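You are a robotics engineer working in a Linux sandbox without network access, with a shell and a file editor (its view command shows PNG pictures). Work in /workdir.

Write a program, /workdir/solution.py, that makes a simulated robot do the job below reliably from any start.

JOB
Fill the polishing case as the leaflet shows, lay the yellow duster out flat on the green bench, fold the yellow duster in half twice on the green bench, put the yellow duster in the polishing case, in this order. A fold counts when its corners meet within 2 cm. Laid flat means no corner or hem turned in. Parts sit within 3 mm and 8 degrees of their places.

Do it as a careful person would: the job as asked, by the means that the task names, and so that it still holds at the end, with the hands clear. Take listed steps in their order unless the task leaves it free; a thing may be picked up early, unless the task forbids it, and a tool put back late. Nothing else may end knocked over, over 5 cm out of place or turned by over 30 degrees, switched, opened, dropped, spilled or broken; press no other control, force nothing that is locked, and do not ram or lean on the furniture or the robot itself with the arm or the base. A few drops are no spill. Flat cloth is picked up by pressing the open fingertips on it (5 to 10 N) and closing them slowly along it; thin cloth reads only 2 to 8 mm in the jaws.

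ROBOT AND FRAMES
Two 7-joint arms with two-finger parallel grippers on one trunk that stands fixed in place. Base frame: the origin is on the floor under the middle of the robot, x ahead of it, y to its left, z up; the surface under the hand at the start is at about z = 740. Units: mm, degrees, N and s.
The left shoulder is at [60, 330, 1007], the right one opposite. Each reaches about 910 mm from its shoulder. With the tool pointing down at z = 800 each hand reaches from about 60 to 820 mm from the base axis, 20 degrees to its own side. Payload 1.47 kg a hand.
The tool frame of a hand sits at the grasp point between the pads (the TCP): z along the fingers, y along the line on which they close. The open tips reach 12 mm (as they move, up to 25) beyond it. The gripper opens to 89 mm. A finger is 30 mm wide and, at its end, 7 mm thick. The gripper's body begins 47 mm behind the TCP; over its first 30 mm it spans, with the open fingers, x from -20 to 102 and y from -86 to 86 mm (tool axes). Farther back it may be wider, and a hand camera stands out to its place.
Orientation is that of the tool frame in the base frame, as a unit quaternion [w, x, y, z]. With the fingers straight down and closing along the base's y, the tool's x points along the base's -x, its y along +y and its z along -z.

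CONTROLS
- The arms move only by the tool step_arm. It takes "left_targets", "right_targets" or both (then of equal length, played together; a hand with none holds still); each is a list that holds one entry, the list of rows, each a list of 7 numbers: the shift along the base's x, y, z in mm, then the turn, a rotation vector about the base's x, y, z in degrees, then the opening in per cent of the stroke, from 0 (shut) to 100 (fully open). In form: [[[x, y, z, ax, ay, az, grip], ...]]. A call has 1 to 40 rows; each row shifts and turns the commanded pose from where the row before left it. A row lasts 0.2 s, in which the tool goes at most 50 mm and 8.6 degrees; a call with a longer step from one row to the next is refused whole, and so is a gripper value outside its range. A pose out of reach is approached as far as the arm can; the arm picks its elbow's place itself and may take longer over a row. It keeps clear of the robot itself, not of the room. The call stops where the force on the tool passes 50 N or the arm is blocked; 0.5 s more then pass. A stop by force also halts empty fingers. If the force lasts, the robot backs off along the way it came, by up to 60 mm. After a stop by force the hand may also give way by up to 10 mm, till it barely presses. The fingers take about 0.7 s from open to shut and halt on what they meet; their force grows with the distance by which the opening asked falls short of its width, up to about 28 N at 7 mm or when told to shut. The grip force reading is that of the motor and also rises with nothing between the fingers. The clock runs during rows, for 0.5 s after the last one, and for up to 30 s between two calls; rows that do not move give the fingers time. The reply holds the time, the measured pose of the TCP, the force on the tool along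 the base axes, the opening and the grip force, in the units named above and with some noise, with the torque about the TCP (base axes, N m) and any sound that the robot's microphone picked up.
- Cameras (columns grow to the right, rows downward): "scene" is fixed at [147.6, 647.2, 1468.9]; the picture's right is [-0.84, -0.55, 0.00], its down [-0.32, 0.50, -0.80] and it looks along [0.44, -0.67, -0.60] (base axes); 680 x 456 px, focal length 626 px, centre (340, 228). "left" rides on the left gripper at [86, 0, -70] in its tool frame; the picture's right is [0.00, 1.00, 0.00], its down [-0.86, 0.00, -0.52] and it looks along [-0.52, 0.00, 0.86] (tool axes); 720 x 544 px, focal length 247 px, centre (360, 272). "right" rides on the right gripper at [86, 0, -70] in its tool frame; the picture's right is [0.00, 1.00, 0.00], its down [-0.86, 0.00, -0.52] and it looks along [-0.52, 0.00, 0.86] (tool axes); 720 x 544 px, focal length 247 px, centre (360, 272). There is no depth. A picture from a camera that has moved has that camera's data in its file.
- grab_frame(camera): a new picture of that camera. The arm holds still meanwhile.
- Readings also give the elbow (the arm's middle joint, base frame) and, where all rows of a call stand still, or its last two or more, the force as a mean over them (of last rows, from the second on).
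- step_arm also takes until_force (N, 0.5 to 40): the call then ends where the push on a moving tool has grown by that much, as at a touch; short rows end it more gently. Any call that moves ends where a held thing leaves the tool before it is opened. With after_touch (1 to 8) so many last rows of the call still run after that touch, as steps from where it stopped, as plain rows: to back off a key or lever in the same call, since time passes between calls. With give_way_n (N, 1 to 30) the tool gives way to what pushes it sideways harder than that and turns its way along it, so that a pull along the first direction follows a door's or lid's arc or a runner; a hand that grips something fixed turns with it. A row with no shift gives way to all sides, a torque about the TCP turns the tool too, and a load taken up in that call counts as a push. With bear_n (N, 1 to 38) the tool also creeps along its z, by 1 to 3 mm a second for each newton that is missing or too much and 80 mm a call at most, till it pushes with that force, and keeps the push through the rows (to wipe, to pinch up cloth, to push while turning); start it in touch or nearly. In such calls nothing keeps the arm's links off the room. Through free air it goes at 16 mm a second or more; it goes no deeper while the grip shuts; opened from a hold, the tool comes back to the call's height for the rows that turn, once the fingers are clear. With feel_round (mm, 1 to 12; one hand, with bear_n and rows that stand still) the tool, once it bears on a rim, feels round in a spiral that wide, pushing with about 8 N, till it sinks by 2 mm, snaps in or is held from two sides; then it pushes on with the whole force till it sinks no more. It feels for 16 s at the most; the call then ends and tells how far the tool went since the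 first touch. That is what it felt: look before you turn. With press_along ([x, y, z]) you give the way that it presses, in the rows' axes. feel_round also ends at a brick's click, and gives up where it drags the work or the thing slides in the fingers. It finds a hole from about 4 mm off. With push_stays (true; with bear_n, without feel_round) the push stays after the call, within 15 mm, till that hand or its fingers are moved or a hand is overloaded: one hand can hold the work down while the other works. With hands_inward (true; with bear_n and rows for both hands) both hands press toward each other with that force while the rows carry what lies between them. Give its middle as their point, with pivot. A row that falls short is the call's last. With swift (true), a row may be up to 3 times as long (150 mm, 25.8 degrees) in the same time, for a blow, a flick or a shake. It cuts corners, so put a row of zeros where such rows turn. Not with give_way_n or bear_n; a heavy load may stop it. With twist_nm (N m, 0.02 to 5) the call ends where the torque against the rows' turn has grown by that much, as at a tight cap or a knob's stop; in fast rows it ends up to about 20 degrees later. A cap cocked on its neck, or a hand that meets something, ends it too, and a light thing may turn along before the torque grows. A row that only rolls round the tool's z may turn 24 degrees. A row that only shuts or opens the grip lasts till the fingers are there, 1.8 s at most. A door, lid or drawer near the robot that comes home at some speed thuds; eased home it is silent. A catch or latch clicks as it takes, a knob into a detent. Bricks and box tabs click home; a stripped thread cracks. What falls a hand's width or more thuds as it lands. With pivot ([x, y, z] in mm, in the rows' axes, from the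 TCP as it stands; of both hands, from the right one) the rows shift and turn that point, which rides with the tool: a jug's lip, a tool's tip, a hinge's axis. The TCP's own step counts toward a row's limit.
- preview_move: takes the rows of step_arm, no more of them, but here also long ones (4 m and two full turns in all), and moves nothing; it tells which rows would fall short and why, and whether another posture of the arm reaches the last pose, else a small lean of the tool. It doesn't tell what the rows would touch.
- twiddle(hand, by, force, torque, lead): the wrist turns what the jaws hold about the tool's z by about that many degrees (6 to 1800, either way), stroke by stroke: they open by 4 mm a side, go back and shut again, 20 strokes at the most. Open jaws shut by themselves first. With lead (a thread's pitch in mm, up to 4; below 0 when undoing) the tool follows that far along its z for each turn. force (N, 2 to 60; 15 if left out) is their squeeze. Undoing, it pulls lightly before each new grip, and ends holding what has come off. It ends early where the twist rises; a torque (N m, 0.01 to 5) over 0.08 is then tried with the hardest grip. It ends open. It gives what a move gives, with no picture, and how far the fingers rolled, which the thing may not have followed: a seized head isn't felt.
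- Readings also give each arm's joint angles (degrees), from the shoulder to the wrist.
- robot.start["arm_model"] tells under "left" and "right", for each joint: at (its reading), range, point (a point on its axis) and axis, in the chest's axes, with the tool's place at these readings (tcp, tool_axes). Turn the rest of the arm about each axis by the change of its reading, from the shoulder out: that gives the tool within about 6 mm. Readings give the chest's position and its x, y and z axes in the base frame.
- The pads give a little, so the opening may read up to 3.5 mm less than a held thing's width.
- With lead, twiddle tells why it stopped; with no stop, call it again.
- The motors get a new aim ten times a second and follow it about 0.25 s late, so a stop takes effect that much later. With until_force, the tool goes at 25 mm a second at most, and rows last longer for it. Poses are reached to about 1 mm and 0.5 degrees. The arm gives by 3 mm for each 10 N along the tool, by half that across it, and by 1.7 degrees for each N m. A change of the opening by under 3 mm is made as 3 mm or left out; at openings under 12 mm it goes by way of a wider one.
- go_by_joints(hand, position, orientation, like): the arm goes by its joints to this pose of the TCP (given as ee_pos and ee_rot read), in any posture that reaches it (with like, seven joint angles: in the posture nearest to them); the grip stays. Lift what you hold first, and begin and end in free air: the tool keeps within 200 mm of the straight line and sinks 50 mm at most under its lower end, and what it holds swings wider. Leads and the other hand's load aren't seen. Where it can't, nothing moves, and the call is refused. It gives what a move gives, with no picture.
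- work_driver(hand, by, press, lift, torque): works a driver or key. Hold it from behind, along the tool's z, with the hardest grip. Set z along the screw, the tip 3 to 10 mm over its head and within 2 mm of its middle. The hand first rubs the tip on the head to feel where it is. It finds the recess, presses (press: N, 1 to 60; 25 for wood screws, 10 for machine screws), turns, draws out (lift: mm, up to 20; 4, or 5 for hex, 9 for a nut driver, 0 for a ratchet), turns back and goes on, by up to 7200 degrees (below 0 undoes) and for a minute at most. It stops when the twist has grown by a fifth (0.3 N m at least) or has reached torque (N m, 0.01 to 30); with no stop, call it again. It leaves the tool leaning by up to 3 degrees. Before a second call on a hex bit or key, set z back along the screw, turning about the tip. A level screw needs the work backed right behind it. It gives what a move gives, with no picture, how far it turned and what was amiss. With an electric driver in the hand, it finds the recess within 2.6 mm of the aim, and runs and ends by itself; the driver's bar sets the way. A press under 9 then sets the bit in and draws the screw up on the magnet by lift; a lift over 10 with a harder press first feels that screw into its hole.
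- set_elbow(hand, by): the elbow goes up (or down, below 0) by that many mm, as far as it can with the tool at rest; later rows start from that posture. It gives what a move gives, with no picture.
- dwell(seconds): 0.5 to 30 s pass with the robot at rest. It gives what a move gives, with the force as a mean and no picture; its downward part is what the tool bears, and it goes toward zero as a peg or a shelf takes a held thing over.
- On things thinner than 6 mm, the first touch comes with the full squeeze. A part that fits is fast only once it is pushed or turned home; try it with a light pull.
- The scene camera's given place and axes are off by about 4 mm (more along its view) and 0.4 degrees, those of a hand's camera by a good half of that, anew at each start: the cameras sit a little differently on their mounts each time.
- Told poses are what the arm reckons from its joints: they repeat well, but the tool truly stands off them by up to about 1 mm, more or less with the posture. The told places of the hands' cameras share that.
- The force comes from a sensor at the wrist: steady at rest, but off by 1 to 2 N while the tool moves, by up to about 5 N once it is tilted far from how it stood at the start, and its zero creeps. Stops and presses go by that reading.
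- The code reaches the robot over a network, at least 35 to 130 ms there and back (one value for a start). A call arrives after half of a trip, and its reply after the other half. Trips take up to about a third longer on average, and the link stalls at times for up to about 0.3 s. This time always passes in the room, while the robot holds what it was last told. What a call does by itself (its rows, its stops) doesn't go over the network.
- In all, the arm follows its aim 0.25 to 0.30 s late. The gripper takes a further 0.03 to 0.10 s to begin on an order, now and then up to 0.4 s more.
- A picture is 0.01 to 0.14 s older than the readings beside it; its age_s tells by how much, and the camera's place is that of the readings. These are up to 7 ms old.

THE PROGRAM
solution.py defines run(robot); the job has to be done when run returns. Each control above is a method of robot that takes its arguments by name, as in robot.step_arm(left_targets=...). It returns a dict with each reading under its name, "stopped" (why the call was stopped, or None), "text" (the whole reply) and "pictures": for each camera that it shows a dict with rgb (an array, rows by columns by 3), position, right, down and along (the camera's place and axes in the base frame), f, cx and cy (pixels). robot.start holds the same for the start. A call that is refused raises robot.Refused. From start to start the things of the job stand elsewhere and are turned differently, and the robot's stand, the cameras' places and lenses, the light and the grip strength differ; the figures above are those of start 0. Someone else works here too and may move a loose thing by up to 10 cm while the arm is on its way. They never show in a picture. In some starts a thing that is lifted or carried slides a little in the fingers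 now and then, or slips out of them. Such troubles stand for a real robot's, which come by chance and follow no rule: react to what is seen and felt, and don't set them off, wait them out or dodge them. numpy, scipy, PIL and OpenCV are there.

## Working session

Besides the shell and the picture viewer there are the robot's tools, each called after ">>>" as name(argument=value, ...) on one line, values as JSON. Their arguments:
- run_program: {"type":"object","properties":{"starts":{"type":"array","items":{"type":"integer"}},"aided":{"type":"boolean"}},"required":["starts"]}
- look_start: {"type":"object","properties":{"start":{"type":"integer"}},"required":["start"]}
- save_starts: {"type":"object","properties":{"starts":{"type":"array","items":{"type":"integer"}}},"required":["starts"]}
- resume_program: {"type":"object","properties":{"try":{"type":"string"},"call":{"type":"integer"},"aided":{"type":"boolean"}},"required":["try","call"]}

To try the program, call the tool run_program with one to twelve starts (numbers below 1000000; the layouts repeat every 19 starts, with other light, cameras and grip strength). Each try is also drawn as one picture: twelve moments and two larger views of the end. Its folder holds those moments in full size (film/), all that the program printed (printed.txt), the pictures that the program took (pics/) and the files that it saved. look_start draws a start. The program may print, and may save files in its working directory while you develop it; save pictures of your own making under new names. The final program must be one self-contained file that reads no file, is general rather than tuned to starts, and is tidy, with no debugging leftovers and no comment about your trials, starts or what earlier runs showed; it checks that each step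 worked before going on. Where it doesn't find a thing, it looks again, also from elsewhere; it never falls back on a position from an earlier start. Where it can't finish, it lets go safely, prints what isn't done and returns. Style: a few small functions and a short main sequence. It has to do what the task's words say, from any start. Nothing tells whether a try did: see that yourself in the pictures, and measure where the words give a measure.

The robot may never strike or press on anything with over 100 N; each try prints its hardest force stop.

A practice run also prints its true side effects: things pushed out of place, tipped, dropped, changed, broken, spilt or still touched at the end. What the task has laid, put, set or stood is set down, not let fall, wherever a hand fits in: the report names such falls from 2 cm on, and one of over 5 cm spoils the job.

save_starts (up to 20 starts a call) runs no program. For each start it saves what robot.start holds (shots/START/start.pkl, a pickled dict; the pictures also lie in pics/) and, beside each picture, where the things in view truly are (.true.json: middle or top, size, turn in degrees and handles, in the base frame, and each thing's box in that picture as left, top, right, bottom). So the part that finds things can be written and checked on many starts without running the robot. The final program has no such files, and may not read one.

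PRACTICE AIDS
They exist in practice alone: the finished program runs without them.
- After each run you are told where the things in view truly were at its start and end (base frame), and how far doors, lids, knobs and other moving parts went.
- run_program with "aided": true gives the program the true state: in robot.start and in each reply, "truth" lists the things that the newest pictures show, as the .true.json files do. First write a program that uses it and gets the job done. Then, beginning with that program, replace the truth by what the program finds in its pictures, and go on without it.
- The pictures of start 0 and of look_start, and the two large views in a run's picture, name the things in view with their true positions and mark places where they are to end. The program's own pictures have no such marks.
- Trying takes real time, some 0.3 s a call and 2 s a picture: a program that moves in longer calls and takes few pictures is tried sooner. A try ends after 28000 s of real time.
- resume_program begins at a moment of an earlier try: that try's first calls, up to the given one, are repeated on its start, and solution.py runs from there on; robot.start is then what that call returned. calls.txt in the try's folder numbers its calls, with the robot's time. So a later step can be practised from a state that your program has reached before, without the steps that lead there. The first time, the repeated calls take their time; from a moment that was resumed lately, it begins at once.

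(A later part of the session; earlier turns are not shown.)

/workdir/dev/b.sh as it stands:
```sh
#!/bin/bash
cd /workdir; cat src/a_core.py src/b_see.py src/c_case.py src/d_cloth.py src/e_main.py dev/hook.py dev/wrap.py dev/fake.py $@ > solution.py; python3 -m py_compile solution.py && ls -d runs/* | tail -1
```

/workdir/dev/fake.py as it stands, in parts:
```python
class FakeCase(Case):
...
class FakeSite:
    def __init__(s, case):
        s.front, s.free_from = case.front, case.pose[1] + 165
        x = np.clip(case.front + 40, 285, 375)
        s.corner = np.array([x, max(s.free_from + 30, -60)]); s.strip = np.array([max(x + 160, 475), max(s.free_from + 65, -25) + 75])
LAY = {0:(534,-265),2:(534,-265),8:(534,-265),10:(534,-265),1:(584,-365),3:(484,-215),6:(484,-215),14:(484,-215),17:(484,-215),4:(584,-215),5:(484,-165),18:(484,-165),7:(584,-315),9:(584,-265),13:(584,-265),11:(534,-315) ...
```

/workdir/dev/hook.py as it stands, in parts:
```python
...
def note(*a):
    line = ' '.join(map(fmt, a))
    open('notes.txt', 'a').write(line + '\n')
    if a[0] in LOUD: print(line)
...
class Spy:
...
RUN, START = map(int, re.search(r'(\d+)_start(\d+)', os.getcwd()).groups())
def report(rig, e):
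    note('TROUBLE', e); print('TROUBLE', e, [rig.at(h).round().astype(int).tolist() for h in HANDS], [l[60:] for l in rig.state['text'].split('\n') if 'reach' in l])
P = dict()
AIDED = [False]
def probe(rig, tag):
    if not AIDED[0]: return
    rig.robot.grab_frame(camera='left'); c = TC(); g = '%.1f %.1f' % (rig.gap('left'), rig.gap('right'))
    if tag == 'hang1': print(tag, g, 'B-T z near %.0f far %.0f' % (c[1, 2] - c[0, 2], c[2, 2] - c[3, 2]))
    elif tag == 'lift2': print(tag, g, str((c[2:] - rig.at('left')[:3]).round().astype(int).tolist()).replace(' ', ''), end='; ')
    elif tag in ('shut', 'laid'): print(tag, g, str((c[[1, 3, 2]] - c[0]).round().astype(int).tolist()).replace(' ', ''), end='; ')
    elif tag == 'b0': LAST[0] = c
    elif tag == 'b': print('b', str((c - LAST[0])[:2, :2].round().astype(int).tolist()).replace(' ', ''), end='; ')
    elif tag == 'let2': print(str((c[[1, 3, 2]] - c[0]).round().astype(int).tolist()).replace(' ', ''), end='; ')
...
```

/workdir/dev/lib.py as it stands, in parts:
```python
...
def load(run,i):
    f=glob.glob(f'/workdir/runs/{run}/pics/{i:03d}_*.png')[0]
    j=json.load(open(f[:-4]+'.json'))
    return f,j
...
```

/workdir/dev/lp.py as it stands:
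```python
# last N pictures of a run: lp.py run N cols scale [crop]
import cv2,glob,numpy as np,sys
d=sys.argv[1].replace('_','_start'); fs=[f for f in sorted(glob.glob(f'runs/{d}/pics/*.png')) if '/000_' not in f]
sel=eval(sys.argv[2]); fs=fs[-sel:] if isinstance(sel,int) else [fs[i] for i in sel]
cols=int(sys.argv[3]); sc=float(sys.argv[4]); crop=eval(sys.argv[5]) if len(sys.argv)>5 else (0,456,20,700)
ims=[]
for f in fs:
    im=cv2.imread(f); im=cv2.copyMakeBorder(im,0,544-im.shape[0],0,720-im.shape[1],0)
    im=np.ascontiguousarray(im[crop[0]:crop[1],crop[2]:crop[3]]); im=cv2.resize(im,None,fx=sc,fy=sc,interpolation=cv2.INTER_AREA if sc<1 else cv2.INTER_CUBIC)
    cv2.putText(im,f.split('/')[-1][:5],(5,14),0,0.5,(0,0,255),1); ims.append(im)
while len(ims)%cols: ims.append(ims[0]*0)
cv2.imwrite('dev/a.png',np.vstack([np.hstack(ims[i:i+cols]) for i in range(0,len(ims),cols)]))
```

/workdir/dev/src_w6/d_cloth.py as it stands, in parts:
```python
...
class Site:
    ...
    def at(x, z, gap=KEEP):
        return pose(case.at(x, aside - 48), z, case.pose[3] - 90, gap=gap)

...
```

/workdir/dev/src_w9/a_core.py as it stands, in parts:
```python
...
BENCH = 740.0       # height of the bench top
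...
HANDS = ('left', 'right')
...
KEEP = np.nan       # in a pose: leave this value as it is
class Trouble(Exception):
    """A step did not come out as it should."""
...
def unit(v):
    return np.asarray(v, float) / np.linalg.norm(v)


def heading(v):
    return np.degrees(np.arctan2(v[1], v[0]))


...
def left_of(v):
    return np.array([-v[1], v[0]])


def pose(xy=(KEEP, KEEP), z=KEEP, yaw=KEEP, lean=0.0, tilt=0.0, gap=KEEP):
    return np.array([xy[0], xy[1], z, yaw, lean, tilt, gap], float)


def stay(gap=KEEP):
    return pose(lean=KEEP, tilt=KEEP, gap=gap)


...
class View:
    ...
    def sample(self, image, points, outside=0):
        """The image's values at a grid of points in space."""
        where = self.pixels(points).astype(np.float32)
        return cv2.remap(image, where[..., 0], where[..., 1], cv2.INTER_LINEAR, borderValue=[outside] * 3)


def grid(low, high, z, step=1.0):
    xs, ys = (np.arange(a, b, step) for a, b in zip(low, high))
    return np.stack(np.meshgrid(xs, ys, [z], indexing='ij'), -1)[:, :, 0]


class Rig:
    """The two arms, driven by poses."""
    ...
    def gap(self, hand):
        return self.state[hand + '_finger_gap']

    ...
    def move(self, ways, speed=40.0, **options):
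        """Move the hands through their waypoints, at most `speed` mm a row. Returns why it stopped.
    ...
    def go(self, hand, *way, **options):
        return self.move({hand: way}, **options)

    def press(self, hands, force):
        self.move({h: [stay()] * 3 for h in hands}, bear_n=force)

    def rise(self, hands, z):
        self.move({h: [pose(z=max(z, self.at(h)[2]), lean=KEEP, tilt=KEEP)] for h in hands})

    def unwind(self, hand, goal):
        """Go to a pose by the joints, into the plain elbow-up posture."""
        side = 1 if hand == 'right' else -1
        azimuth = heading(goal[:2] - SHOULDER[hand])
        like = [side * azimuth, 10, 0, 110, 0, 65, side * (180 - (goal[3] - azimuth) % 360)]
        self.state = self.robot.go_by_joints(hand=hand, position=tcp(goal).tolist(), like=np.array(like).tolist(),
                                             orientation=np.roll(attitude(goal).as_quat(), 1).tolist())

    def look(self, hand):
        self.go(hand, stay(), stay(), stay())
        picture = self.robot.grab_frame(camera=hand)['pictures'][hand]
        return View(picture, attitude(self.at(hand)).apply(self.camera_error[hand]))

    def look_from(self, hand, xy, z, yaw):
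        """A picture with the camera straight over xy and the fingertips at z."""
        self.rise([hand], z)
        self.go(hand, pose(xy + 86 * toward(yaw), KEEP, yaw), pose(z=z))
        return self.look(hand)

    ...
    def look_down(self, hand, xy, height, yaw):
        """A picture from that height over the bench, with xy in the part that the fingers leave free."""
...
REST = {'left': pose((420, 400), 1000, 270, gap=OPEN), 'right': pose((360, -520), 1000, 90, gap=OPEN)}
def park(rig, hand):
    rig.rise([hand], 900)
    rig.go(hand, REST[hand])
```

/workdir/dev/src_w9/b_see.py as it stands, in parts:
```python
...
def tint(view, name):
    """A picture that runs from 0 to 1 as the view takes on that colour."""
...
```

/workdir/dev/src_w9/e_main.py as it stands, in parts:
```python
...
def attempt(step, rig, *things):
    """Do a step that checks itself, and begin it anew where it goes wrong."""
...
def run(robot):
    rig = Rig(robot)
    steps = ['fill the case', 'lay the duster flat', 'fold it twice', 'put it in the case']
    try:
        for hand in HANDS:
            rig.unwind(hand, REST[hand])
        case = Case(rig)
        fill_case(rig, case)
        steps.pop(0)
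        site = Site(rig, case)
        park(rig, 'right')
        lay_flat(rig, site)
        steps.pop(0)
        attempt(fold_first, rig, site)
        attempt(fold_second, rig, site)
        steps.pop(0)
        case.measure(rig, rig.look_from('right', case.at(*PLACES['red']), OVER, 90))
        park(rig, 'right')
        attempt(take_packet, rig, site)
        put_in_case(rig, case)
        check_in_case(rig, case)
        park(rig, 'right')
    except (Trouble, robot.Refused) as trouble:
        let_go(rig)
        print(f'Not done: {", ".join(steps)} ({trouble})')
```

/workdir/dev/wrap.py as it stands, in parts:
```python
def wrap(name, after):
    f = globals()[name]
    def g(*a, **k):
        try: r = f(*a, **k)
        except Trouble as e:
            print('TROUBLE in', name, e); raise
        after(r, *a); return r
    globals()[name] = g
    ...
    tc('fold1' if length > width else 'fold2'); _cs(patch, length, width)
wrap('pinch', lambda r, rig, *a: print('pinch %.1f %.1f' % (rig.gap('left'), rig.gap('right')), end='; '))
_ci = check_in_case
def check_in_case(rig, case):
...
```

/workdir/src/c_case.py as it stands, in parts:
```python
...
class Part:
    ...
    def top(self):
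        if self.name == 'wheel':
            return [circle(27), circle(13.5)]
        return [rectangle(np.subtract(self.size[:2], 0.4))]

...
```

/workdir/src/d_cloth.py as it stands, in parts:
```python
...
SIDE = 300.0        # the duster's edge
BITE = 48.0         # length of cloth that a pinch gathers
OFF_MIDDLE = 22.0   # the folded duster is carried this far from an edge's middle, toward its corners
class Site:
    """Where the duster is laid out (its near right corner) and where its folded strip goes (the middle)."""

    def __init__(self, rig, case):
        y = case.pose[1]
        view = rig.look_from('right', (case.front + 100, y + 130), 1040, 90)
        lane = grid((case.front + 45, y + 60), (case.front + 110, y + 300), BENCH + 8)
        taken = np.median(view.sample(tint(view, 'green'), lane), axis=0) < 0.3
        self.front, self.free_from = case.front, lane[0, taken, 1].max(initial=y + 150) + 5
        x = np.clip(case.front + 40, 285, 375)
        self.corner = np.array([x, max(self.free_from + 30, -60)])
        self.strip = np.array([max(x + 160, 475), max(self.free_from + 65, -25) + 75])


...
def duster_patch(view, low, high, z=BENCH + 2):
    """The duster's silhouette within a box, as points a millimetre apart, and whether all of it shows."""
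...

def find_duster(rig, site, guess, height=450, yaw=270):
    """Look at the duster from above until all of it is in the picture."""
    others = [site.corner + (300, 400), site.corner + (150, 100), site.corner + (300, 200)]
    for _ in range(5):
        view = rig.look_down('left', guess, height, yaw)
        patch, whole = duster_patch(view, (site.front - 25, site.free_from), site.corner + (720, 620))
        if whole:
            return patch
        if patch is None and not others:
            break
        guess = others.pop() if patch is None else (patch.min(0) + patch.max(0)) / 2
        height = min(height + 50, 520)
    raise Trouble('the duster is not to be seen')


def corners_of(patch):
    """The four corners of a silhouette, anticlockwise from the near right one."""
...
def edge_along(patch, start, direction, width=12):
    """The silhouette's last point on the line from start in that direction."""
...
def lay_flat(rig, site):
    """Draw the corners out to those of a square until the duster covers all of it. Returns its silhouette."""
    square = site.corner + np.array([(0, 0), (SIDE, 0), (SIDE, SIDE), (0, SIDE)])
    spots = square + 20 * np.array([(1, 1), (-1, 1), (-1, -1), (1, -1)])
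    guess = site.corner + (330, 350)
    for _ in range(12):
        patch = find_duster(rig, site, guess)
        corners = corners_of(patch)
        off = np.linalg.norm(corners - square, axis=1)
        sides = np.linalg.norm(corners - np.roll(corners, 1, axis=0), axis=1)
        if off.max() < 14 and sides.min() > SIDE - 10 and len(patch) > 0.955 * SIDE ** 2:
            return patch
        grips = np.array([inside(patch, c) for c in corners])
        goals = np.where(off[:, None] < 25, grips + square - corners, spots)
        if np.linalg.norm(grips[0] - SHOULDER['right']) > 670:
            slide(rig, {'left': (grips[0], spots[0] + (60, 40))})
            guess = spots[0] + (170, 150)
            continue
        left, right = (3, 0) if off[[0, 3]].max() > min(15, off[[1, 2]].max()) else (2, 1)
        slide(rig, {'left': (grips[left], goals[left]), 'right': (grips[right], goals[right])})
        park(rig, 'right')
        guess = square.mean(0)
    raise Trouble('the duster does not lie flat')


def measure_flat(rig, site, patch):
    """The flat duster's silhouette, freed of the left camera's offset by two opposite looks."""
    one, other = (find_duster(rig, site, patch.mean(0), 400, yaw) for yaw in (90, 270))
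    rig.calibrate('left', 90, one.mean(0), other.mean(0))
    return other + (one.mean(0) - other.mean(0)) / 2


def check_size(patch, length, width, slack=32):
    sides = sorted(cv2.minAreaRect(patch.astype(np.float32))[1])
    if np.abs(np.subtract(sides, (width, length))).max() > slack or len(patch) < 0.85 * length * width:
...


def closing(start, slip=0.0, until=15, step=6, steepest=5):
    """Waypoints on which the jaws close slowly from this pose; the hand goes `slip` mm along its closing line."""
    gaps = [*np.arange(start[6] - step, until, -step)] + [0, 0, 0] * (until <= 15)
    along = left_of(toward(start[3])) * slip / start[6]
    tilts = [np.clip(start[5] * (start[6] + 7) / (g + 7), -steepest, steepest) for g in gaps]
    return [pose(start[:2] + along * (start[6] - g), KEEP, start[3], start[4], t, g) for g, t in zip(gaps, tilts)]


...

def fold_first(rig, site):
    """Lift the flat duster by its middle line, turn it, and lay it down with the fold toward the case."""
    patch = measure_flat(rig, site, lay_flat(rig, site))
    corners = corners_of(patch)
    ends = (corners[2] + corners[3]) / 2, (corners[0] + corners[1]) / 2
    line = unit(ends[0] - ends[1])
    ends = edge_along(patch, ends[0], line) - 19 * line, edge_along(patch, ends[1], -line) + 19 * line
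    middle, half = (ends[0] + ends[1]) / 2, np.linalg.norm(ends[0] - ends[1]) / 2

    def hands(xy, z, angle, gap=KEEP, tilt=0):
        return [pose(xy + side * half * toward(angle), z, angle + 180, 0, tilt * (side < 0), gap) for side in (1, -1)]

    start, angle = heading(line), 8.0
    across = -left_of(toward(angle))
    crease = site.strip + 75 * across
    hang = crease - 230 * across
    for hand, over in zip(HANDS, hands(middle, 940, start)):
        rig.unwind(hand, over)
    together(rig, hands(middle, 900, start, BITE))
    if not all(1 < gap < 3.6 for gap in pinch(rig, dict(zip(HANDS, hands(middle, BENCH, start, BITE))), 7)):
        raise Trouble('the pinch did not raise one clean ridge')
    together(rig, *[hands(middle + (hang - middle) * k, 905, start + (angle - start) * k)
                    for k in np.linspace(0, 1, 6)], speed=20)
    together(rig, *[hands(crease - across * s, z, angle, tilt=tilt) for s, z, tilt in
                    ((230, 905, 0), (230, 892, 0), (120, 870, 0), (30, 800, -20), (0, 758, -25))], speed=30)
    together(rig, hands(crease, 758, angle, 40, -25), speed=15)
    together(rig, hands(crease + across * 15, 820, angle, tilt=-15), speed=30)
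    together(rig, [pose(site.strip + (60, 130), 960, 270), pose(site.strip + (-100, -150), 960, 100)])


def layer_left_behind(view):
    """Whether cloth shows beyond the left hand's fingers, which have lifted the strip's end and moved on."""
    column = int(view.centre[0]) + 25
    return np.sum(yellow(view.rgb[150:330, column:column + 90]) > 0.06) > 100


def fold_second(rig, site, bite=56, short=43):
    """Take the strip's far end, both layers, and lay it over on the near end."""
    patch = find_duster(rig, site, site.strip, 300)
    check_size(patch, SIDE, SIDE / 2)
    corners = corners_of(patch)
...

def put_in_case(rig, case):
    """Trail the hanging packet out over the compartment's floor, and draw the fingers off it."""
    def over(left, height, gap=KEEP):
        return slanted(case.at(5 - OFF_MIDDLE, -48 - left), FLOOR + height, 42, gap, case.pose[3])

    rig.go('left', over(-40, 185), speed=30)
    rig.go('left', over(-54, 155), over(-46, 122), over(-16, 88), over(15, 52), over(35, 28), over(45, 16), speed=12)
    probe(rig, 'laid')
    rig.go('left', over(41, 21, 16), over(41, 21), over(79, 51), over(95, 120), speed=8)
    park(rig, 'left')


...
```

>>> resume_program(try="134_start54", call=56, aided=true)

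```text
start 54: the program ran to its end; ended at 133 s after 20 calls; force stops 0; side effects: lk duster is still touched; picture: runs/186_start54/film.png
truly, at the start (base frame, mm): white compound bar middle [254.0, -163.0, 783.0], turned -33.0 degrees; red compound bar middle [274.0, -208.0, 783.0], turned -90.0 degrees; blue compound bar middle [259.0, -423.0, 783.0], turned -118.0 degrees; hard buffing wheel middle [269.0, -290.0, 762.0], turned 18.0 degrees; yellow duster middle [614.0, 292.0, 753.0], its own corners [[521.0, 194.0, 741.0], [732.0, 246.0, 741.0], [694.0, 398.0, 741.0], [498.0, 352.0, 741.0]], 40% lying open; green bench top [595.0, -192.0, 740.0], turned -90.0 degrees; polishing case top [434.0, -217.0, 758.0], turned -90.0 degrees; polishing case middle [434.0, -265.0, 779.0], turned -90.0 degrees; polishing board middle [392.0, -265.0, 746.0], turned -90.0 degrees; polishing leaflet middle [685.0, -280.0, 873.0], turned -97.0 degrees
truly, at the end (base frame, mm): white compound bar middle [254.0, -163.0, 783.0], turned -33.0 degrees; red compound bar middle [274.0, -208.0, 783.0], turned -90.0 degrees; blue compound bar middle [259.0, -423.0, 783.0], turned -118.0 degrees; hard buffing wheel middle [269.0, -290.0, 762.0], turned 18.0 degrees; yellow duster middle [442.0, 30.0, 743.0], its own corners [[282.0, 85.0, 741.0], [293.0, 80.0, 741.0], [545.0, 103.0, 740.0], [550.0, 107.0, 762.0]], 45% lying open; polishing case top [434.0, -217.0, 758.0], turned -90.0 degrees; polishing board middle [392.0, -265.0, 746.0], turned -90.0 degrees; polishing leaflet middle [685.0, -280.0, 873.0], turned -97.0 degrees; polishing case middle [434.0, -265.0, 779.0], turned -90.0 degrees
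size [160.0, 317.0] 1.03 fold1 bottom-top near (9, -7) far (10, -6) len 303
44.0 [[19, 32, -1], [16, 36, 15]]; 36.8 [[16, 32, 0], [15, 35, 16]]; 31.6 [[15, 32, 1], [12, 35, 17]]; 25.6 [[12, 31, 1], [10, 34, 18]]; 12.0 [[4, 26, -2], [9, 30, 20]];
```

>>> resume_program(try="134_start40", call=47, aided=true)

```text
start 40: the program ran to its end; ended at 126 s after 20 calls; force stops 0; side effects: lk duster is still touched; picture: runs/187_start40/film.png
truly, at the start (base frame, mm): white compound bar middle [389.0, -290.0, 783.0], turned 0.0 degrees; red compound bar middle [366.0, -218.0, 783.0], turned 150.0 degrees; blue compound bar middle [371.0, -341.0, 783.0], turned 42.0 degrees; hard buffing wheel middle [327.0, -404.0, 758.0], turned 8.0 degrees; yellow duster middle [691.0, 271.0, 753.0], its own corners [[583.0, 189.0, 741.0], [800.0, 207.0, 741.0], [787.0, 363.0, 741.0], [585.0, 349.0, 741.0]], 39% lying open; green bench top [695.0, -192.0, 740.0], turned -90.0 degrees; polishing case top [534.0, -218.0, 758.0], turned -90.0 degrees; polishing case middle [534.0, -265.0, 779.0], turned -90.0 degrees; polishing board middle [492.0, -265.0, 746.0], turned -90.0 degrees
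truly, at the end (base frame, mm): white compound bar middle [389.0, -290.0, 783.0], turned 0.0 degrees; red compound bar middle [366.0, -218.0, 783.0], turned 150.0 degrees; blue compound bar middle [371.0, -341.0, 783.0], turned 42.0 degrees; yellow duster middle [499.0, 29.0, 743.0], its own corners [[339.0, 82.0, 741.0], [349.0, 78.0, 741.0], [593.0, 111.0, 741.0], [592.0, 111.0, 746.0]], 46% lying open; green bench top [695.0, -192.0, 740.0], turned -90.0 degrees; polishing leaflet middle [838.0, -98.0, 873.0], turned -75.0 degrees; polishing board middle [492.0, -265.0, 746.0], turned -90.0 degrees; polishing case middle [534.0, -265.0, 779.0], turned -90.0 degrees
size [162.0, 323.0] 1.04 fold1 bottom-top near (8, -5) far (6, -3) len 303
45.6 [[20, 25, 0], [19, 26, 5]]; 38.8 [[17, 24, -1], [16, 25, 4]]; 31.9 [[13, 24, -1], [13, 25, 4]]; 26.4 [[10, 24, -1], [10, 25, 4]]; 6.8 [[1, 23, -1], [0, 23, 4]];
```

```bash
cd /workdir; python3 dev/lp.py 186_54 6 3 2.0 '(230,380,250,470)'; cp dev/a.png dev/b.png;  python3 dev/lp.py 187_40 6 3 2.0 '(230,380,250,470)'; python3 -c "
import cv2,numpy as np
cv2.imwrite('dev/a.png',np.vstack([cv2.imread('dev/b.png'),cv2.imread('dev/a.png')]))"
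```

```text
(no output)
```

View /workdir/dev/a.png

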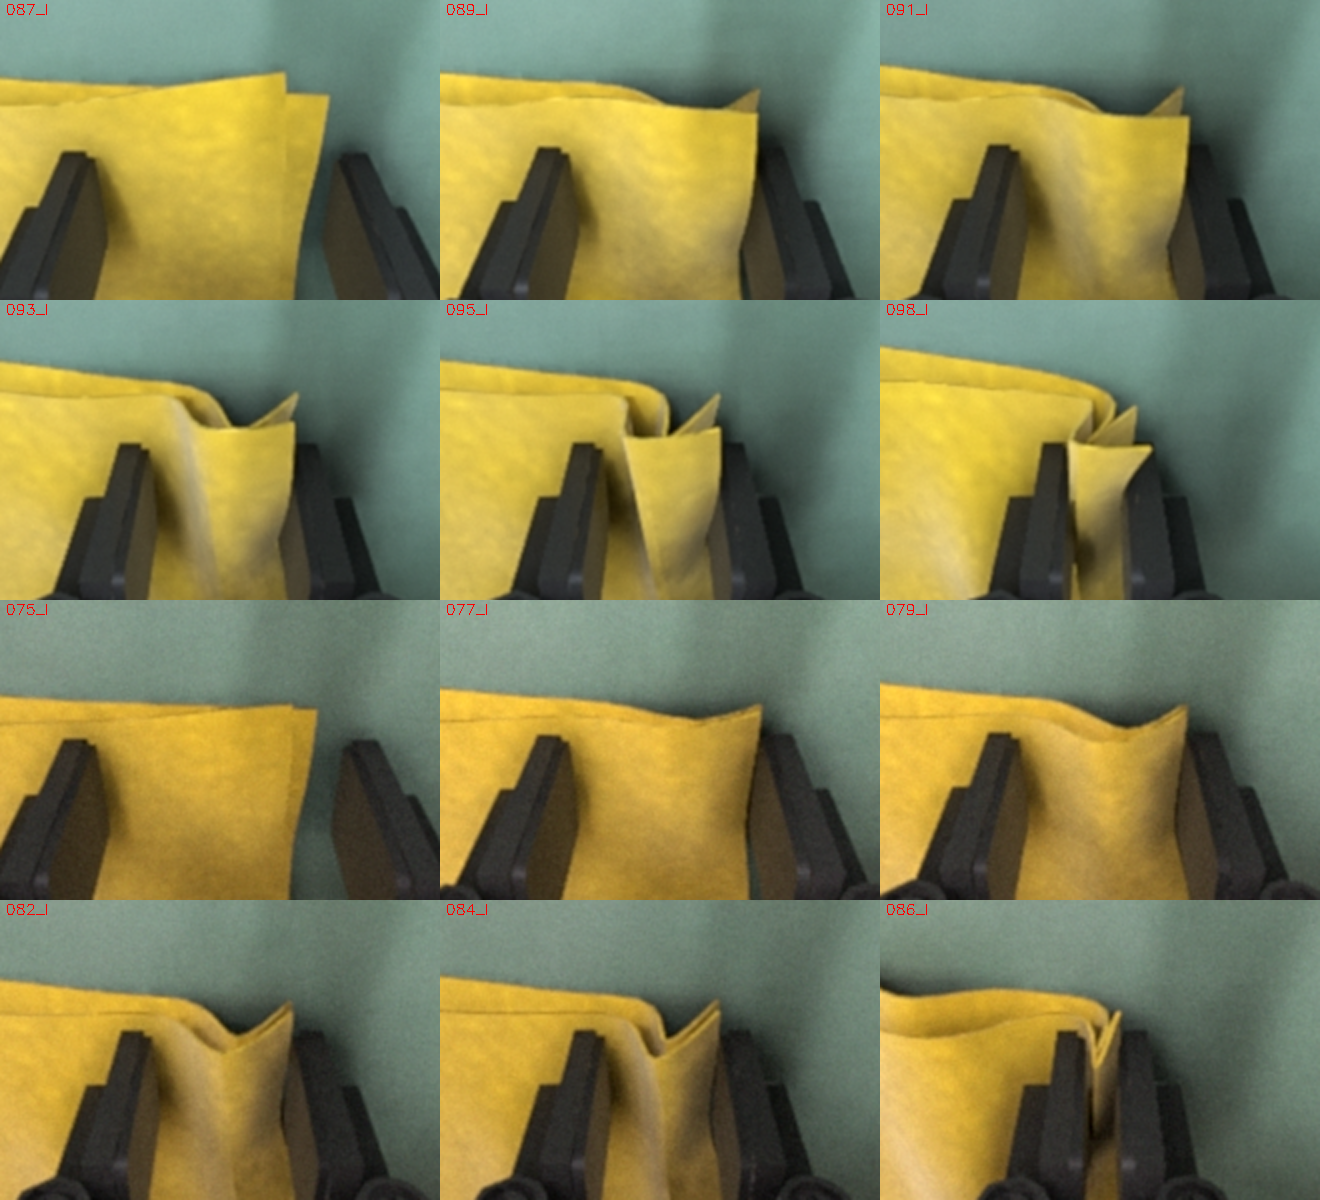

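```bash
cd /workdir; cat dev/x_j.py; ls shots | head -30 | tr '\n' ' '; python3 - <<'E'
import cv2,numpy as np,glob,json
ims=[]
for r in ['172_start201','172_start204','172_start77','172_start83','172_start84','172_start94','172_start88','154_start73','153_start62']:
    fs=[f for f in sorted(glob.glob(f'runs/{r}/pics/*_left.json')) if abs(json.load(open(f))['position'][2]-1044)<2.5 or abs(json.load(open(f))['position'][2]-1190)<5]
    fs=[f for f in fs if '000_' not in f]
    fs.sort(key=lambda f:-json.load(open(f))['position'][1])
    im=cv2.imread(fs[0][:-4]+'png')[:400]; im=cv2.resize(im,None,fx=0.6,fy=0.6); cv2.putText(im,r+str(np.round(json.load(open(fs[0]))['position'])),(5,14),0,0.5,(0,0,255),1); ims.append(im)
cv2.imwrite('dev/a.png',np.vstack([np.hstack(ims[i:i+3]) for i in range(0,9,3)]))
E
```

```text
# dry run of the transfer's postures in the air for all case places
def run(robot):
    rig = Rig(Spy(robot))
    for hand in HANDS: rig.unwind(hand, REST[hand])
    J = lambda: np.round(rig.state['left_joint angles']).astype(int).tolist()
    for cx, cy in sorted(set(LAY.values())):
        case = FakeCase(cx, cy); grip = np.array([cx - 226 + 51, cy + 733]); U = 90
        try:
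            rig.go('left', pose(grip, 950, 270))
            rig.unwind('left', slanted(grip + (-35, 80), 860 + U, 50))
            rig.go('left', slanted(grip + (-22, 50), BENCH + 5 + U, 82, 60), slanted(grip, BENCH - 2 + U, 82), speed=30)
            print((cx, cy), J(), round(rig.state['left_elbow'][2]) - U, end=' ')
            rig.go('left', slanted(grip, 770 + U, 70), slanted(grip - (0, 30), 840 + U, 50), slanted(grip - (0, 80), 920 + U, 42))
            over = lambda left, height: slanted(case.at(-OFF_MIDDLE, -48 - left), FLOOR + height + U, 42)
            rig.go('left', over(-40, 185)); rig.go('left', over(-52, 155)); print(J(), end=' ')
            rig.go('left', over(50, 16)); print(J(), (rig.at('left') - over(50, 16))[:6].round().astype(int).tolist())
            rig.go('left', over(100, 120)); park(rig, 'left')
        except (Trouble, robot.Refused) as e: print('FAIL', e, J()); rig.unwind('left', REST['left'])
0 1 10 11 12 13 14 15 16 17 18 2 3 4 5 6 7 8 9 
```

View /workdir/dev/a.png

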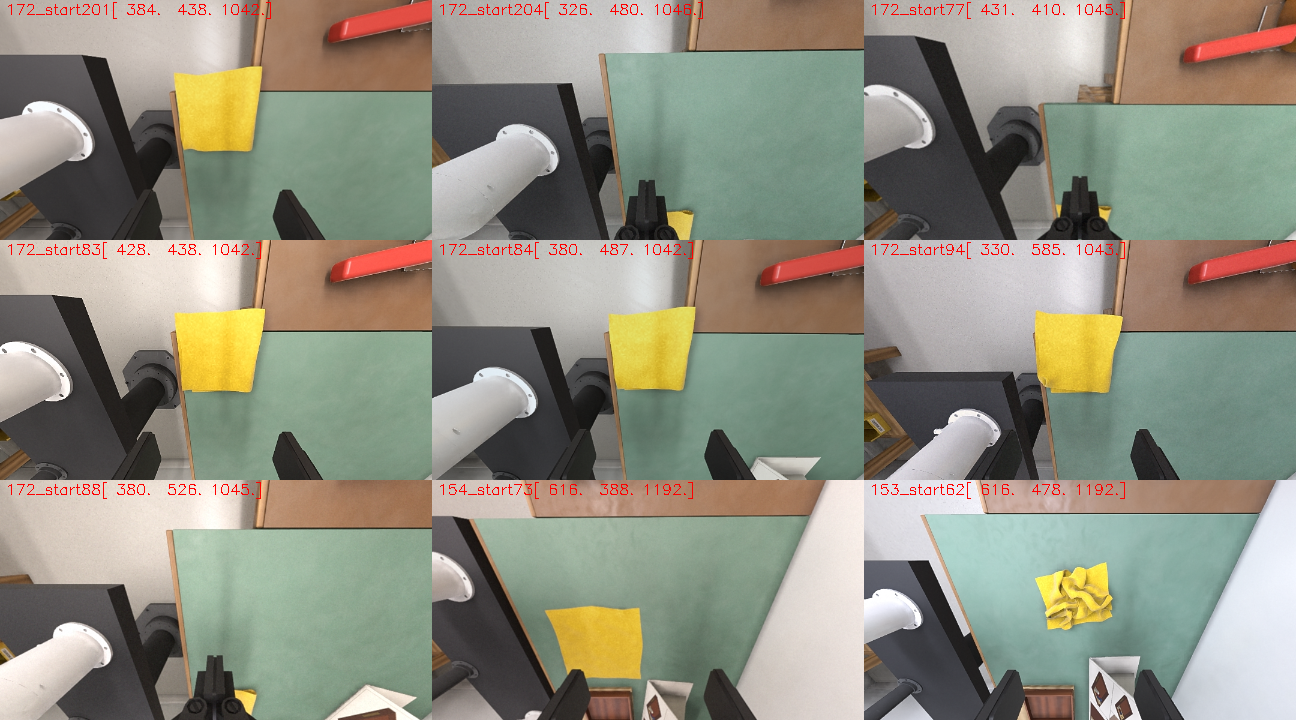

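```bash
cd /workdir; mkdir -p dev/src_scoop; cp src/* dev/src_scoop/; python3 - <<'E'
p='src/d_cloth.py'; s=open(p).read()
head=s[:s.index("def closing(")]
tail=s[s.index("def put_in_case("):]
head=head.replace('''    """Where the duster is laid out (its near right corner) and where its folded strip goes (the middle)."""''','''    """The free part of the bench: where the duster is laid out (its near right corner), and where it lies now."""''')
head=head.replace('''        x = np.clip(case.front + 40, 285, 375)
        self.corner = np.array([x, max(self.free_from + 30, -60)])
        self.strip = np.array([max(x + 160, 475), max(self.free_from + 65, -25) + 75])
''','''        self.corner = np.array([np.clip(case.front + 40, 285, 375), max(self.free_from + 30, -60)])
        self.duster = self.corner + (330, 350)
''')
head=head.replace('''def find_duster(rig, site, guess, height=450, yaw=270):''','''def find_duster(rig, site, height=450, yaw=270):''')
head=head.replace("view = rig.look_down('left', guess, height, yaw)","view = rig.look_down('left', site.duster, height, yaw)")
head=head.replace('''        if whole:
            return patch
        if patch is None and not others:
            break
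        guess = others.pop() if patch is None else (patch.min(0) + patch.max(0)) / 2
''','''        if patch is None and not others:
            break
        site.duster = others.pop() if patch is None else (patch.min(0) + patch.max(0)) / 2
        if whole:
            return patch
''')
head=head.replace("    guess = site.corner + (330, 350)\n","").replace("find_duster(rig, site, guess)","find_duster(rig, site)")
head=head.replace("            guess = spots[0] + (170, 150)","            site.duster = spots[0] + (170, 150)").replace("        guess = square.mean(0)","        site.duster = square.mean(0)")
head=head.replace("def measure_flat(rig, site, patch):","def measure_flat(rig, site):").replace("find_duster(rig, site, patch.mean(0), 400, yaw)","find_duster(rig, site, 400, yaw)")
head=head.replace("Draw the corners out to those of a square until the duster covers all of it. Returns its silhouette.","Draw the corners out to those of a square until the duster covers all of it.").replace("> 0.955 * SIDE ** 2:\n            return patch","> 0.955 * SIDE ** 2:\n            return")
mid='''def fold_first(rig, site):
    """Pinch the flat duster up by its middle line, and trail it down with the fold away from the robot."""
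    lay_flat(rig, site)
    patch = measure_flat(rig, site)
    corners = corners_of(patch)
    ends = (corners[2] + corners[3]) / 2, (corners[0] + corners[1]) / 2
    line = unit(ends[0] - ends[1])
    ends = edge_along(patch, ends[0], line) - 19 * line, edge_along(patch, ends[1], -line) + 19 * line

    def over(onward, height, gap=KEEP):
        return [pose(end - onward * left_of(line), BENCH + height, heading(-line), gap=gap) for end in ends]

    def both(*stages, **options):
        rig.move(dict(zip(HANDS, zip(*stages))), **options)

    for hand, above in zip(HANDS, over(0, 200)):
        rig.unwind(hand, above)
    both(over(0, 160, BITE), over(0, 3))
    rig.press(HANDS, 7)
    both(*[over(0, KEEP, gap) for gap in (42, 36, 30, 24, 18, 0, 0, 0)], bear_n=7)
    probe(rig, 'pinch')
    if not all(1 < rig.gap(h) < 3.6 for h in HANDS):
        raise Trouble('the pinch did not raise one clean ridge')
    both(over(0, 165), over(-120, 165), speed=20)
    both(over(-120, 152), over(-10, 130), over(80, 60), over(110, 18), speed=30)
    both(over(110, 18, 40), speed=15)
    both(over(125, 80), over(125, 200), speed=30)
    park(rig, 'right')
    site.duster += (35, 0)


def bench_corner(rig, site):
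    """The near left corner of the green top."""
    corner = np.array([site.front, site.corner[1] + 500])
    for _ in range(5):
        view = rig.look_from('left', corner + (70, -30), 950, 270)
        points = grid(corner - (40, 200), corner + (100, 55), BENCH)
        green = view.sample(tint(view, 'green'), points) > 0.4
        guess, corner = corner, np.array([points[green.mean(1) > 0.2, 0, 0].min(initial=corner[0] + 100),
                                          points[0, green.mean(0) > 0.4, 1].max(initial=corner[1] - 200)])
        if np.linalg.norm(corner - guess) < 25:
            return corner
    raise Trouble('the end of the bench is not to be seen')


def shove(rig, hand, start, goal):
    """Press the open fingertips on the folded duster and slide all its layers from one pose to another."""
    rig.go(hand, pose(start, start[2] + 80, start[3], gap=70), pose(start, start[2] + 4))
    rig.press([hand], 5)
    rig.go(hand, pose(goal, yaw=goal[3]), speed=20, bear_n=5)
    rig.rise([hand], 860)


def hang_over(rig, site, length):
    """Slide the folded duster till its left edge stands out over the bench's end. Returns that edge's middle."""
    goal = site.end + (73, 38)
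    for _ in range(6):
        patch = find_duster(rig, site, 200 + 0.67 * length)
        check_size(patch, length, SIDE / 2)
        corners = corners_of(patch)
        out = unit(corners[2] + corners[3] - corners[0] - corners[1])
        edge = edge_along(patch, corners.mean(0), out, 40)
        note('edge', edge - goal, heading(out))
        if np.linalg.norm(edge - goal) < 9 and abs(heading(out) - 90) < 6:
            return edge
        inset = 0.41 * length
        shove(rig, 'left', pose(edge - inset * out, BENCH, heading(-out)), pose(goal - (0, inset), yaw=270))
        site.duster = goal - (0, length / 2)
    raise Trouble('the folded duster does not slide to the end of the bench')


def slanted(xy, z, tilt, gap=KEEP, yaw=180):
    """A pose that points to the right and down, with the hand's body swung toward the robot."""
    return pose(xy, z, yaw, -24, tilt, gap)


def take_edge(rig, site, length):
    """Take all layers of the folded duster's left edge by their faces, and begin to lift it. Returns where."""
    edge = hang_over(rig, site, length)
    grip = np.array([edge[0] - OFF_MIDDLE, site.end[1] + 10])
    rig.unwind('left', slanted(grip + (-35, 80), 860, 50))
    rig.go('left', slanted(grip + (-22, 50), BENCH + 5, 82, 60), stay(), speed=30)
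    if rig.go('left', slanted(grip, BENCH - 2, 82), until_force=8):
        raise Trouble('there is no room beside the bench')
    rig.go('left', *[stay(gap) for gap in (45, 30, 15, 0, 0)])
    probe(rig, 'shut')
    if not 1 < rig.gap('left') < 8:
        rig.go('left', stay(60), stay(), slanted(grip + (-22, 50), BENCH + 5, 82))
        raise Trouble('the fingers did not get the folded duster')
    rig.go('left', slanted(grip, 770, 70), slanted(grip + (5, -20), 840, 50), slanted(grip + (40, -45), 920, 42), speed=15)
    return grip


def fold_second(rig, site):
    """Hang the strip up by one end, trail its lower half out on the bench and lay the upper half back on it."""
    grip = take_edge(rig, site, SIDE)
    spot = np.array([460, site.corner[1] + 330])

    def over(left, height, tilt, gap=KEEP):
        return slanted(spot + (0, left), BENCH + height, tilt, gap)

    rig.go('left', slanted((grip + spot) / 2, 1020, 15), over(50, 300, 0), speed=15)
    probe(rig, 'hang')
    rig.go('left', over(50, 282, 0), over(-50, 262, 0), over(-130, 195, 0), over(-170, 125, 0), over(-140, 115, 5), speed=15)
    patch, _ = duster_patch(rig.look('left'), spot + (-100, -110), spot + (150, 100))
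    probe(rig, 'half')
    tail = patch[patch[:, 1] > patch[:, 1].max() - 40]
    note('tail', tail[:, 0].min() - spot[0], tail[:, 0].max() - spot[0], patch[:, 1].max() - spot[1])
    spot = np.array([tail[:, 0].min() + 75 - OFF_MIDDLE, 0])
    spot[1] = edge_along(patch, spot, np.array([0, 1]), 30)[1]
    rig.go('left', over(-100, 88, 25), over(-60, 55, 38), over(-35, 28, 42), over(-24, 16, 42), speed=12)
    probe(rig, 'laid')
    rig.go('left', over(-28, 21, 42, 16), over(-28, 21, 42), over(10, 51, 42), over(26, 120, 42), speed=8)
    site.duster = spot + (OFF_MIDDLE, -75)


def take_packet(rig, site):
    grip = take_edge(rig, site, SIDE / 2)
    rig.go('left', slanted((480, min(grip[1] - 100, 300)), 920, 42), speed=30)      # wide of the shoulder


'''
open(p,'w').write(head+mid+tail)
p='src/e_main.py'; s=open(p).read()
s=s.replace("        attempt(fold_second, rig, site)\n","        site.end = bench_corner(rig, site)\n        attempt(fold_second, rig, site)\n")
open(p,'w').write(s)
p='dev/fake.py'; s=open(p).read()
s=s.replace("s.strip = np.array([max(x + 160, 475), max(s.free_from + 65, -25) + 75])","s.duster = s.corner + (330, 350)")
open(p,'w').write(s)
p='dev/wrap.py'; s=open(p).read()
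s=s.replace("wrap('pinch', lambda r, rig, *a: print('pinch %.1f %.1f' % (rig.gap('left'), rig.gap('right')), end='; '))\n","")
open(p,'w').write(s)
p='dev/hook.py'; s=open(p).read()
s=s.replace("    elif tag == 'b0':","    elif tag == 'pinch': print(tag, g, end='; ')\n    elif tag in ('hang', 'half'): print(tag, g, str((c - rig.at('left')[:3]).round().astype(int).tolist()).replace(' ', ''), end='; ')\n    elif tag == 'b0':")
open(p,'w').write(s)
E
cat > dev/x_3.py <<'E'
def run(robot):
    rig = Rig(Spy(robot)); AIDED[0] = 'truth' in robot.start
    case = FakeCase(*LAY[START % 19]); site = FakeSite(case)
    try:
        for hand in HANDS: rig.unwind(hand, REST[hand])
        attempt(fold_first, rig, site)
        site.end = bench_corner(rig, site)
        fold_second(rig, site)
        check_size(find_duster(rig, site, 300), 150, 150)
    except (Trouble, robot.Refused) as e: report(rig, e)
E
dev/b.sh dev/x_3.py
```

```text
runs/187_start40
```

>>> run_program(starts=[40], aided=true)

```text
start 40: the program ran to its end; ended at 203 s after 101 calls; force stops 0; side effects: none; picture: runs/188_start40/film.png
truly, at the start (base frame, mm): white compound bar middle [389.0, -290.0, 783.0], turned 0.0 degrees; red compound bar middle [366.0, -218.0, 783.0], turned 150.0 degrees; blue compound bar middle [371.0, -341.0, 783.0], turned 42.0 degrees; hard buffing wheel middle [327.0, -404.0, 758.0], turned 8.0 degrees; yellow duster middle [691.0, 271.0, 753.0], its own corners [[583.0, 189.0, 741.0], [800.0, 207.0, 741.0], [787.0, 363.0, 741.0], [585.0, 349.0, 741.0]], 39% lying open; green bench top [695.0, -192.0, 740.0], turned -90.0 degrees; polishing case top [534.0, -218.0, 758.0], turned -90.0 degrees; polishing case middle [534.0, -265.0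, 779.0], turned -90.0 degrees; polishing board middle [492.0, -265.0, 746.0], turned -90.0 degrees
truly, at the end (base frame, mm): white compound bar middle [389.0, -290.0, 783.0], turned 0.0 degrees; red compound bar middle [366.0, -218.0, 783.0], turned 150.0 degrees; blue compound bar middle [371.0, -341.0, 783.0], turned 42.0 degrees; hard buffing wheel middle [327.0, -404.0, 758.0], turned 8.0 degrees; yellow duster middle [474.0, 206.0, 745.0], its own corners [[396.0, 277.0, 741.0], [409.0, 277.0, 742.0], [403.0, 271.0, 742.0], [396.0, 265.0, 742.0]], 27% lying open; green bench top [695.0, -192.0, 740.0], turned -90.0 degrees; polishing case top [534.0, -218.0, 758.0], turned -90.0 degrees; polishing case middle [534.0, -265.0, 779.0], turned -90.0 degrees; polishing board middle [492.0, -265.0, 746.0], turned -90.0 degrees
truly, parts that move: brown carton right bottom flap turns from 90 (shut) to 0 (open) degrees: -0 at the start, -0 to -0 on the way, -0 at the end; brown carton back bottom flap turns from 90 (shut) to 0 (open) degrees: 0 at the start, 0 to 0 on the way, 0 at the end; brown carton right wall turns from 90 (shut) to 0 (open) degrees: 2 at the start, 2 to 2 on the way, 2 at the end; brown carton back wall turns from 90 (shut) to 0 (open) degrees: 178 at the start, 178 to 178 on the way, 178 at the end
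sssflat seen-true [[2, 1], [1, 1], [0, 2], [1, 2]] area 0.99
pinch 2.5 2.5; size [158.0, 317.0] 1.02 fold1 bottom-top near (8, -9) far (7, -2) len 302
size [158.0, 317.0] 1.01 fold1 bottom-top near (8, -9) far (1, -2) len 304
size [159.0, 318.0] 1.0 fold1 bottom-top near (8, -9) far (-1, -1) len 302
size [158.0, 317.0] 0.99 fold1 bottom-top near (9, -8) far (-2, -2) len 301
size [157.0, 317.0] 0.99 fold1 bottom-top near (8, -9) far (-2, -2) len 299
shut 3.7 88.7 [[11,4,-1],[8,292,-6],[12,285,-8]]; hang 2.5 88.7 [[-59,-7,-289],[-45,2,-285],[-49,3,7],[-53,1,12]]; half 2.5 88.7 [[-64,143,-113],[-51,144,-109],[-49,5,6],[-53,1,11]]; laid 2.8 88.7 [[14,0,4],[1,-12,21],[7,-9,13]]; size [159.0, 162.0] 1.05 fold2 spread 18 B1,T2,B2-T1 [[13,0,1],[0,-12,1],[7,-6,1]]
```

```bash
cd /workdir; cat runs/188_start40/notes.txt; python3 - <<'E'
import glob
print([f[-13:] for f in sorted(glob.glob('runs/188_start40/pics/*.png'))])
E
python3 dev/lp.py 188_40 12 4 0.5 '(0,456,20,700)'; cat runs/188_start40/joints.txt | tail -14 | cut -d'|' -f1
```

```text
edge [175.5, -253.8] 89.72
edge [9.0, -10.9] 89.81
edge [5.0, -10.1] 90.09
edge [3.5, -8.8] 89.72
edge [4.5, -6.8] 89.62
tail -64.00 92.00 16.00
['/000_left.png', '000_right.png', '000_scene.png', '/007_left.png', '/015_left.png', '/027_left.png', '/039_left.png', '/043_left.png', '/047_left.png', '/055_left.png', '/067_left.png', '/071_left.png', '/079_left.png', '/087_left.png', '/095_left.png', '/103_left.png', '/110_left.png', '/113_left.png', '/117_left.png', '/118_left.png', '/120_left.png', '/125_left.png']
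152 shove [381 374 883] g70.1 [-13 -22 5 153 2 49 80] 
154 look_down [381 349 1071] g88.7 [-12 -31 6 128 3 83 83] 
155 look [381 349 1071] g88.7 [-12 -31 6 128 3 83 83] 
161 take_edge [332 540 749] g60.1 [-62 51 -7 109 48 100 -82] 
164 take_edge [354 491 741] g60.1 [-59 49 -5 117 53 94 -85] 
176 take_edge [354 491 741] g3.7 [-59 49 -5 117 53 94 -84] 
179 take_edge [394 438 936] g2.5 [-43 -15 -2 146 49 70 -62] 
183 fold_second [450 320 1062] g2.5 [-42 -45 33 140 33 58 -24] 
188 fold_second [450 133 876] g2.5 [-44 -33 79 148 57 25 -10] 
190 look [450 133 876] g2.5 [-44 -33 79 148 57 25 -10] 
194 fold_second [439 270 772] g2.8 [-45 11 38 152 96 36 -89] 
198 fold_second [439 320 877] g15.5 [-52 -14 33 154 75 56 -66] 
201 look_down [471 185 970] g88.7 [-73 -46 74 120 44 80 75] 
203 look [471 185 970] g88.7 [-73 -46 73 120 44 80 74] 
```

View /workdir/dev/a.png

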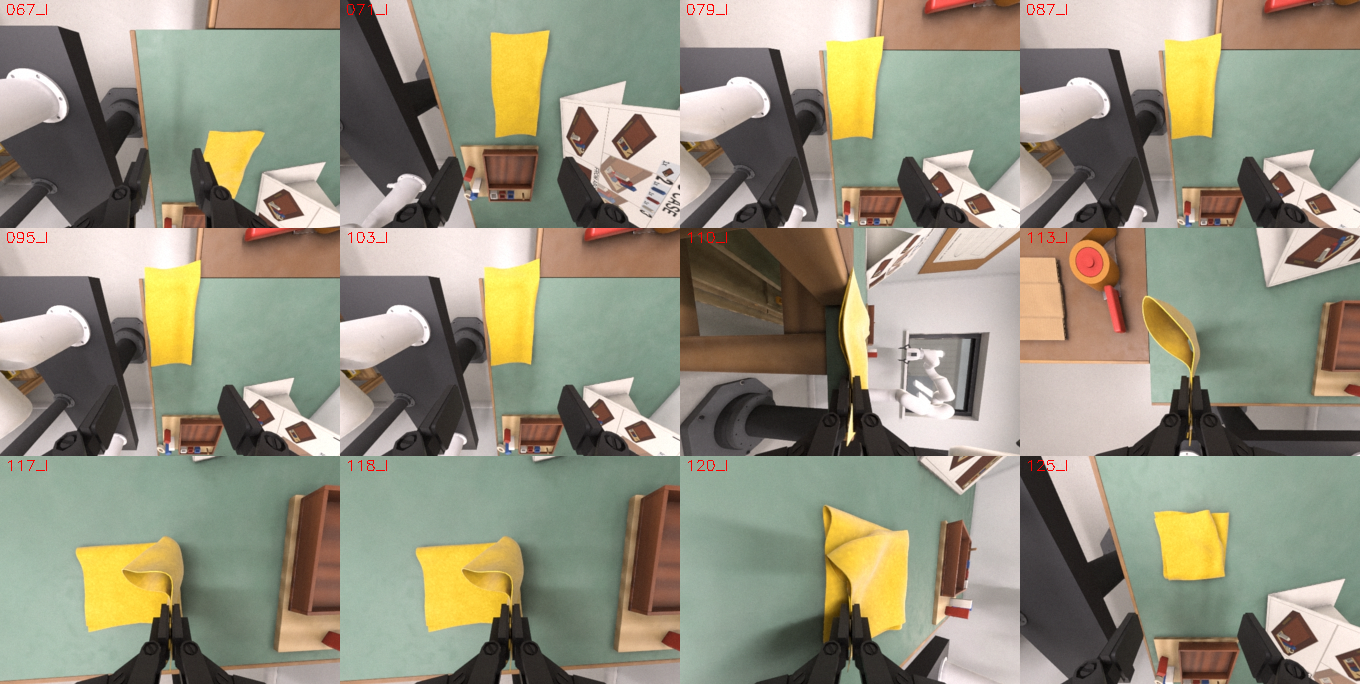

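```bash
cd /workdir; python3 - <<'E'
p='src/d_cloth.py'; s=open(p).read()
s=s.replace("np.linalg.norm(edge - goal) < 9 and","np.linalg.norm(edge - goal) < 15 and")
s=s.replace("pose(goal - (0, inset), yaw=270))","pose(goal - (0, inset) + 8 * unit(goal - edge), yaw=270))")
s=s.replace("def take_edge(rig, site, length):","def take_edge(rig, site, length, off_middle):").replace("edge[0] - OFF_MIDDLE, site.end[1] + 10])","edge[0] - off_middle, site.end[1] + 10])")
s=s.replace("speed=15)\n    return grip\n","speed=15)\n    return grip, edge[1] - grip[1]\n")
s=s.replace("grip = take_edge(rig, site, SIDE / 2)","grip, _ = take_edge(rig, site, SIDE / 2, OFF_MIDDLE)")
s=s.replace("    grip = take_edge(rig, site, SIDE)\n","    grip, depth = take_edge(rig, site, SIDE, P['off'])\n")
s=s.replace("tail[:, 0].min() + 75 - OFF_MIDDLE, 0]","tail[:, 0].min() + 79 - P['off'], 0]")
s=s.replace("np.array([0, 1]), 30)[1]\n","np.array([0, 1]), 30)[1] + 28 - depth + P['more']\n")
open(p,'w').write(s)
E
cat > dev/x_4.py <<'E'
def run(robot):
    rig = Rig(Spy(robot)); AIDED[0] = 'truth' in robot.start
    case = FakeCase(*LAY[START % 19]); site = FakeSite(case)
    site.end = np.array([case.pose[0] - 226, case.pose[1] + 723]); site.duster = site.end + (73, -112)
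    try:
        fold_second(rig, site)
        check_size(find_duster(rig, site, 300), 150, 150)
    except (Trouble, robot.Refused) as e: report(rig, e)
E
cat > dev/p.sh <<'E'
#!/bin/bash
cd /workdir; echo "P.update($2)" > dev/x_P.py; dev/b.sh $1 dev/x_P.py
E
chmod +x dev/p.sh; dev/p.sh dev/x_4.py "off=0, more=2"; grep -n shove runs/188_start40/joints.txt | head -4 | cut -c1-40; awk '$2>105 && $2<122' runs/188_start40/calls.txt
```

```text
runs/188_start40
43:119 shove [557 120 768] g70.1 [14 30 
44:120 shove [556 120 762] g70.1 [15 31 
45:124 shove [382 374 760] g70.7 [-8 0 0
46:126 shove [380 374 881] g70.1 [-8 -22
48 108.9 s step_arm
49 109.7 s step_arm
50 111.9 s step_arm
51 113.2 s step_arm
52 113.2 s grab_frame
53 115.5 s step_arm
54 116.7 s step_arm
55 116.8 s grab_frame
56 119.2 s step_arm
57 120.5 s step_arm
```

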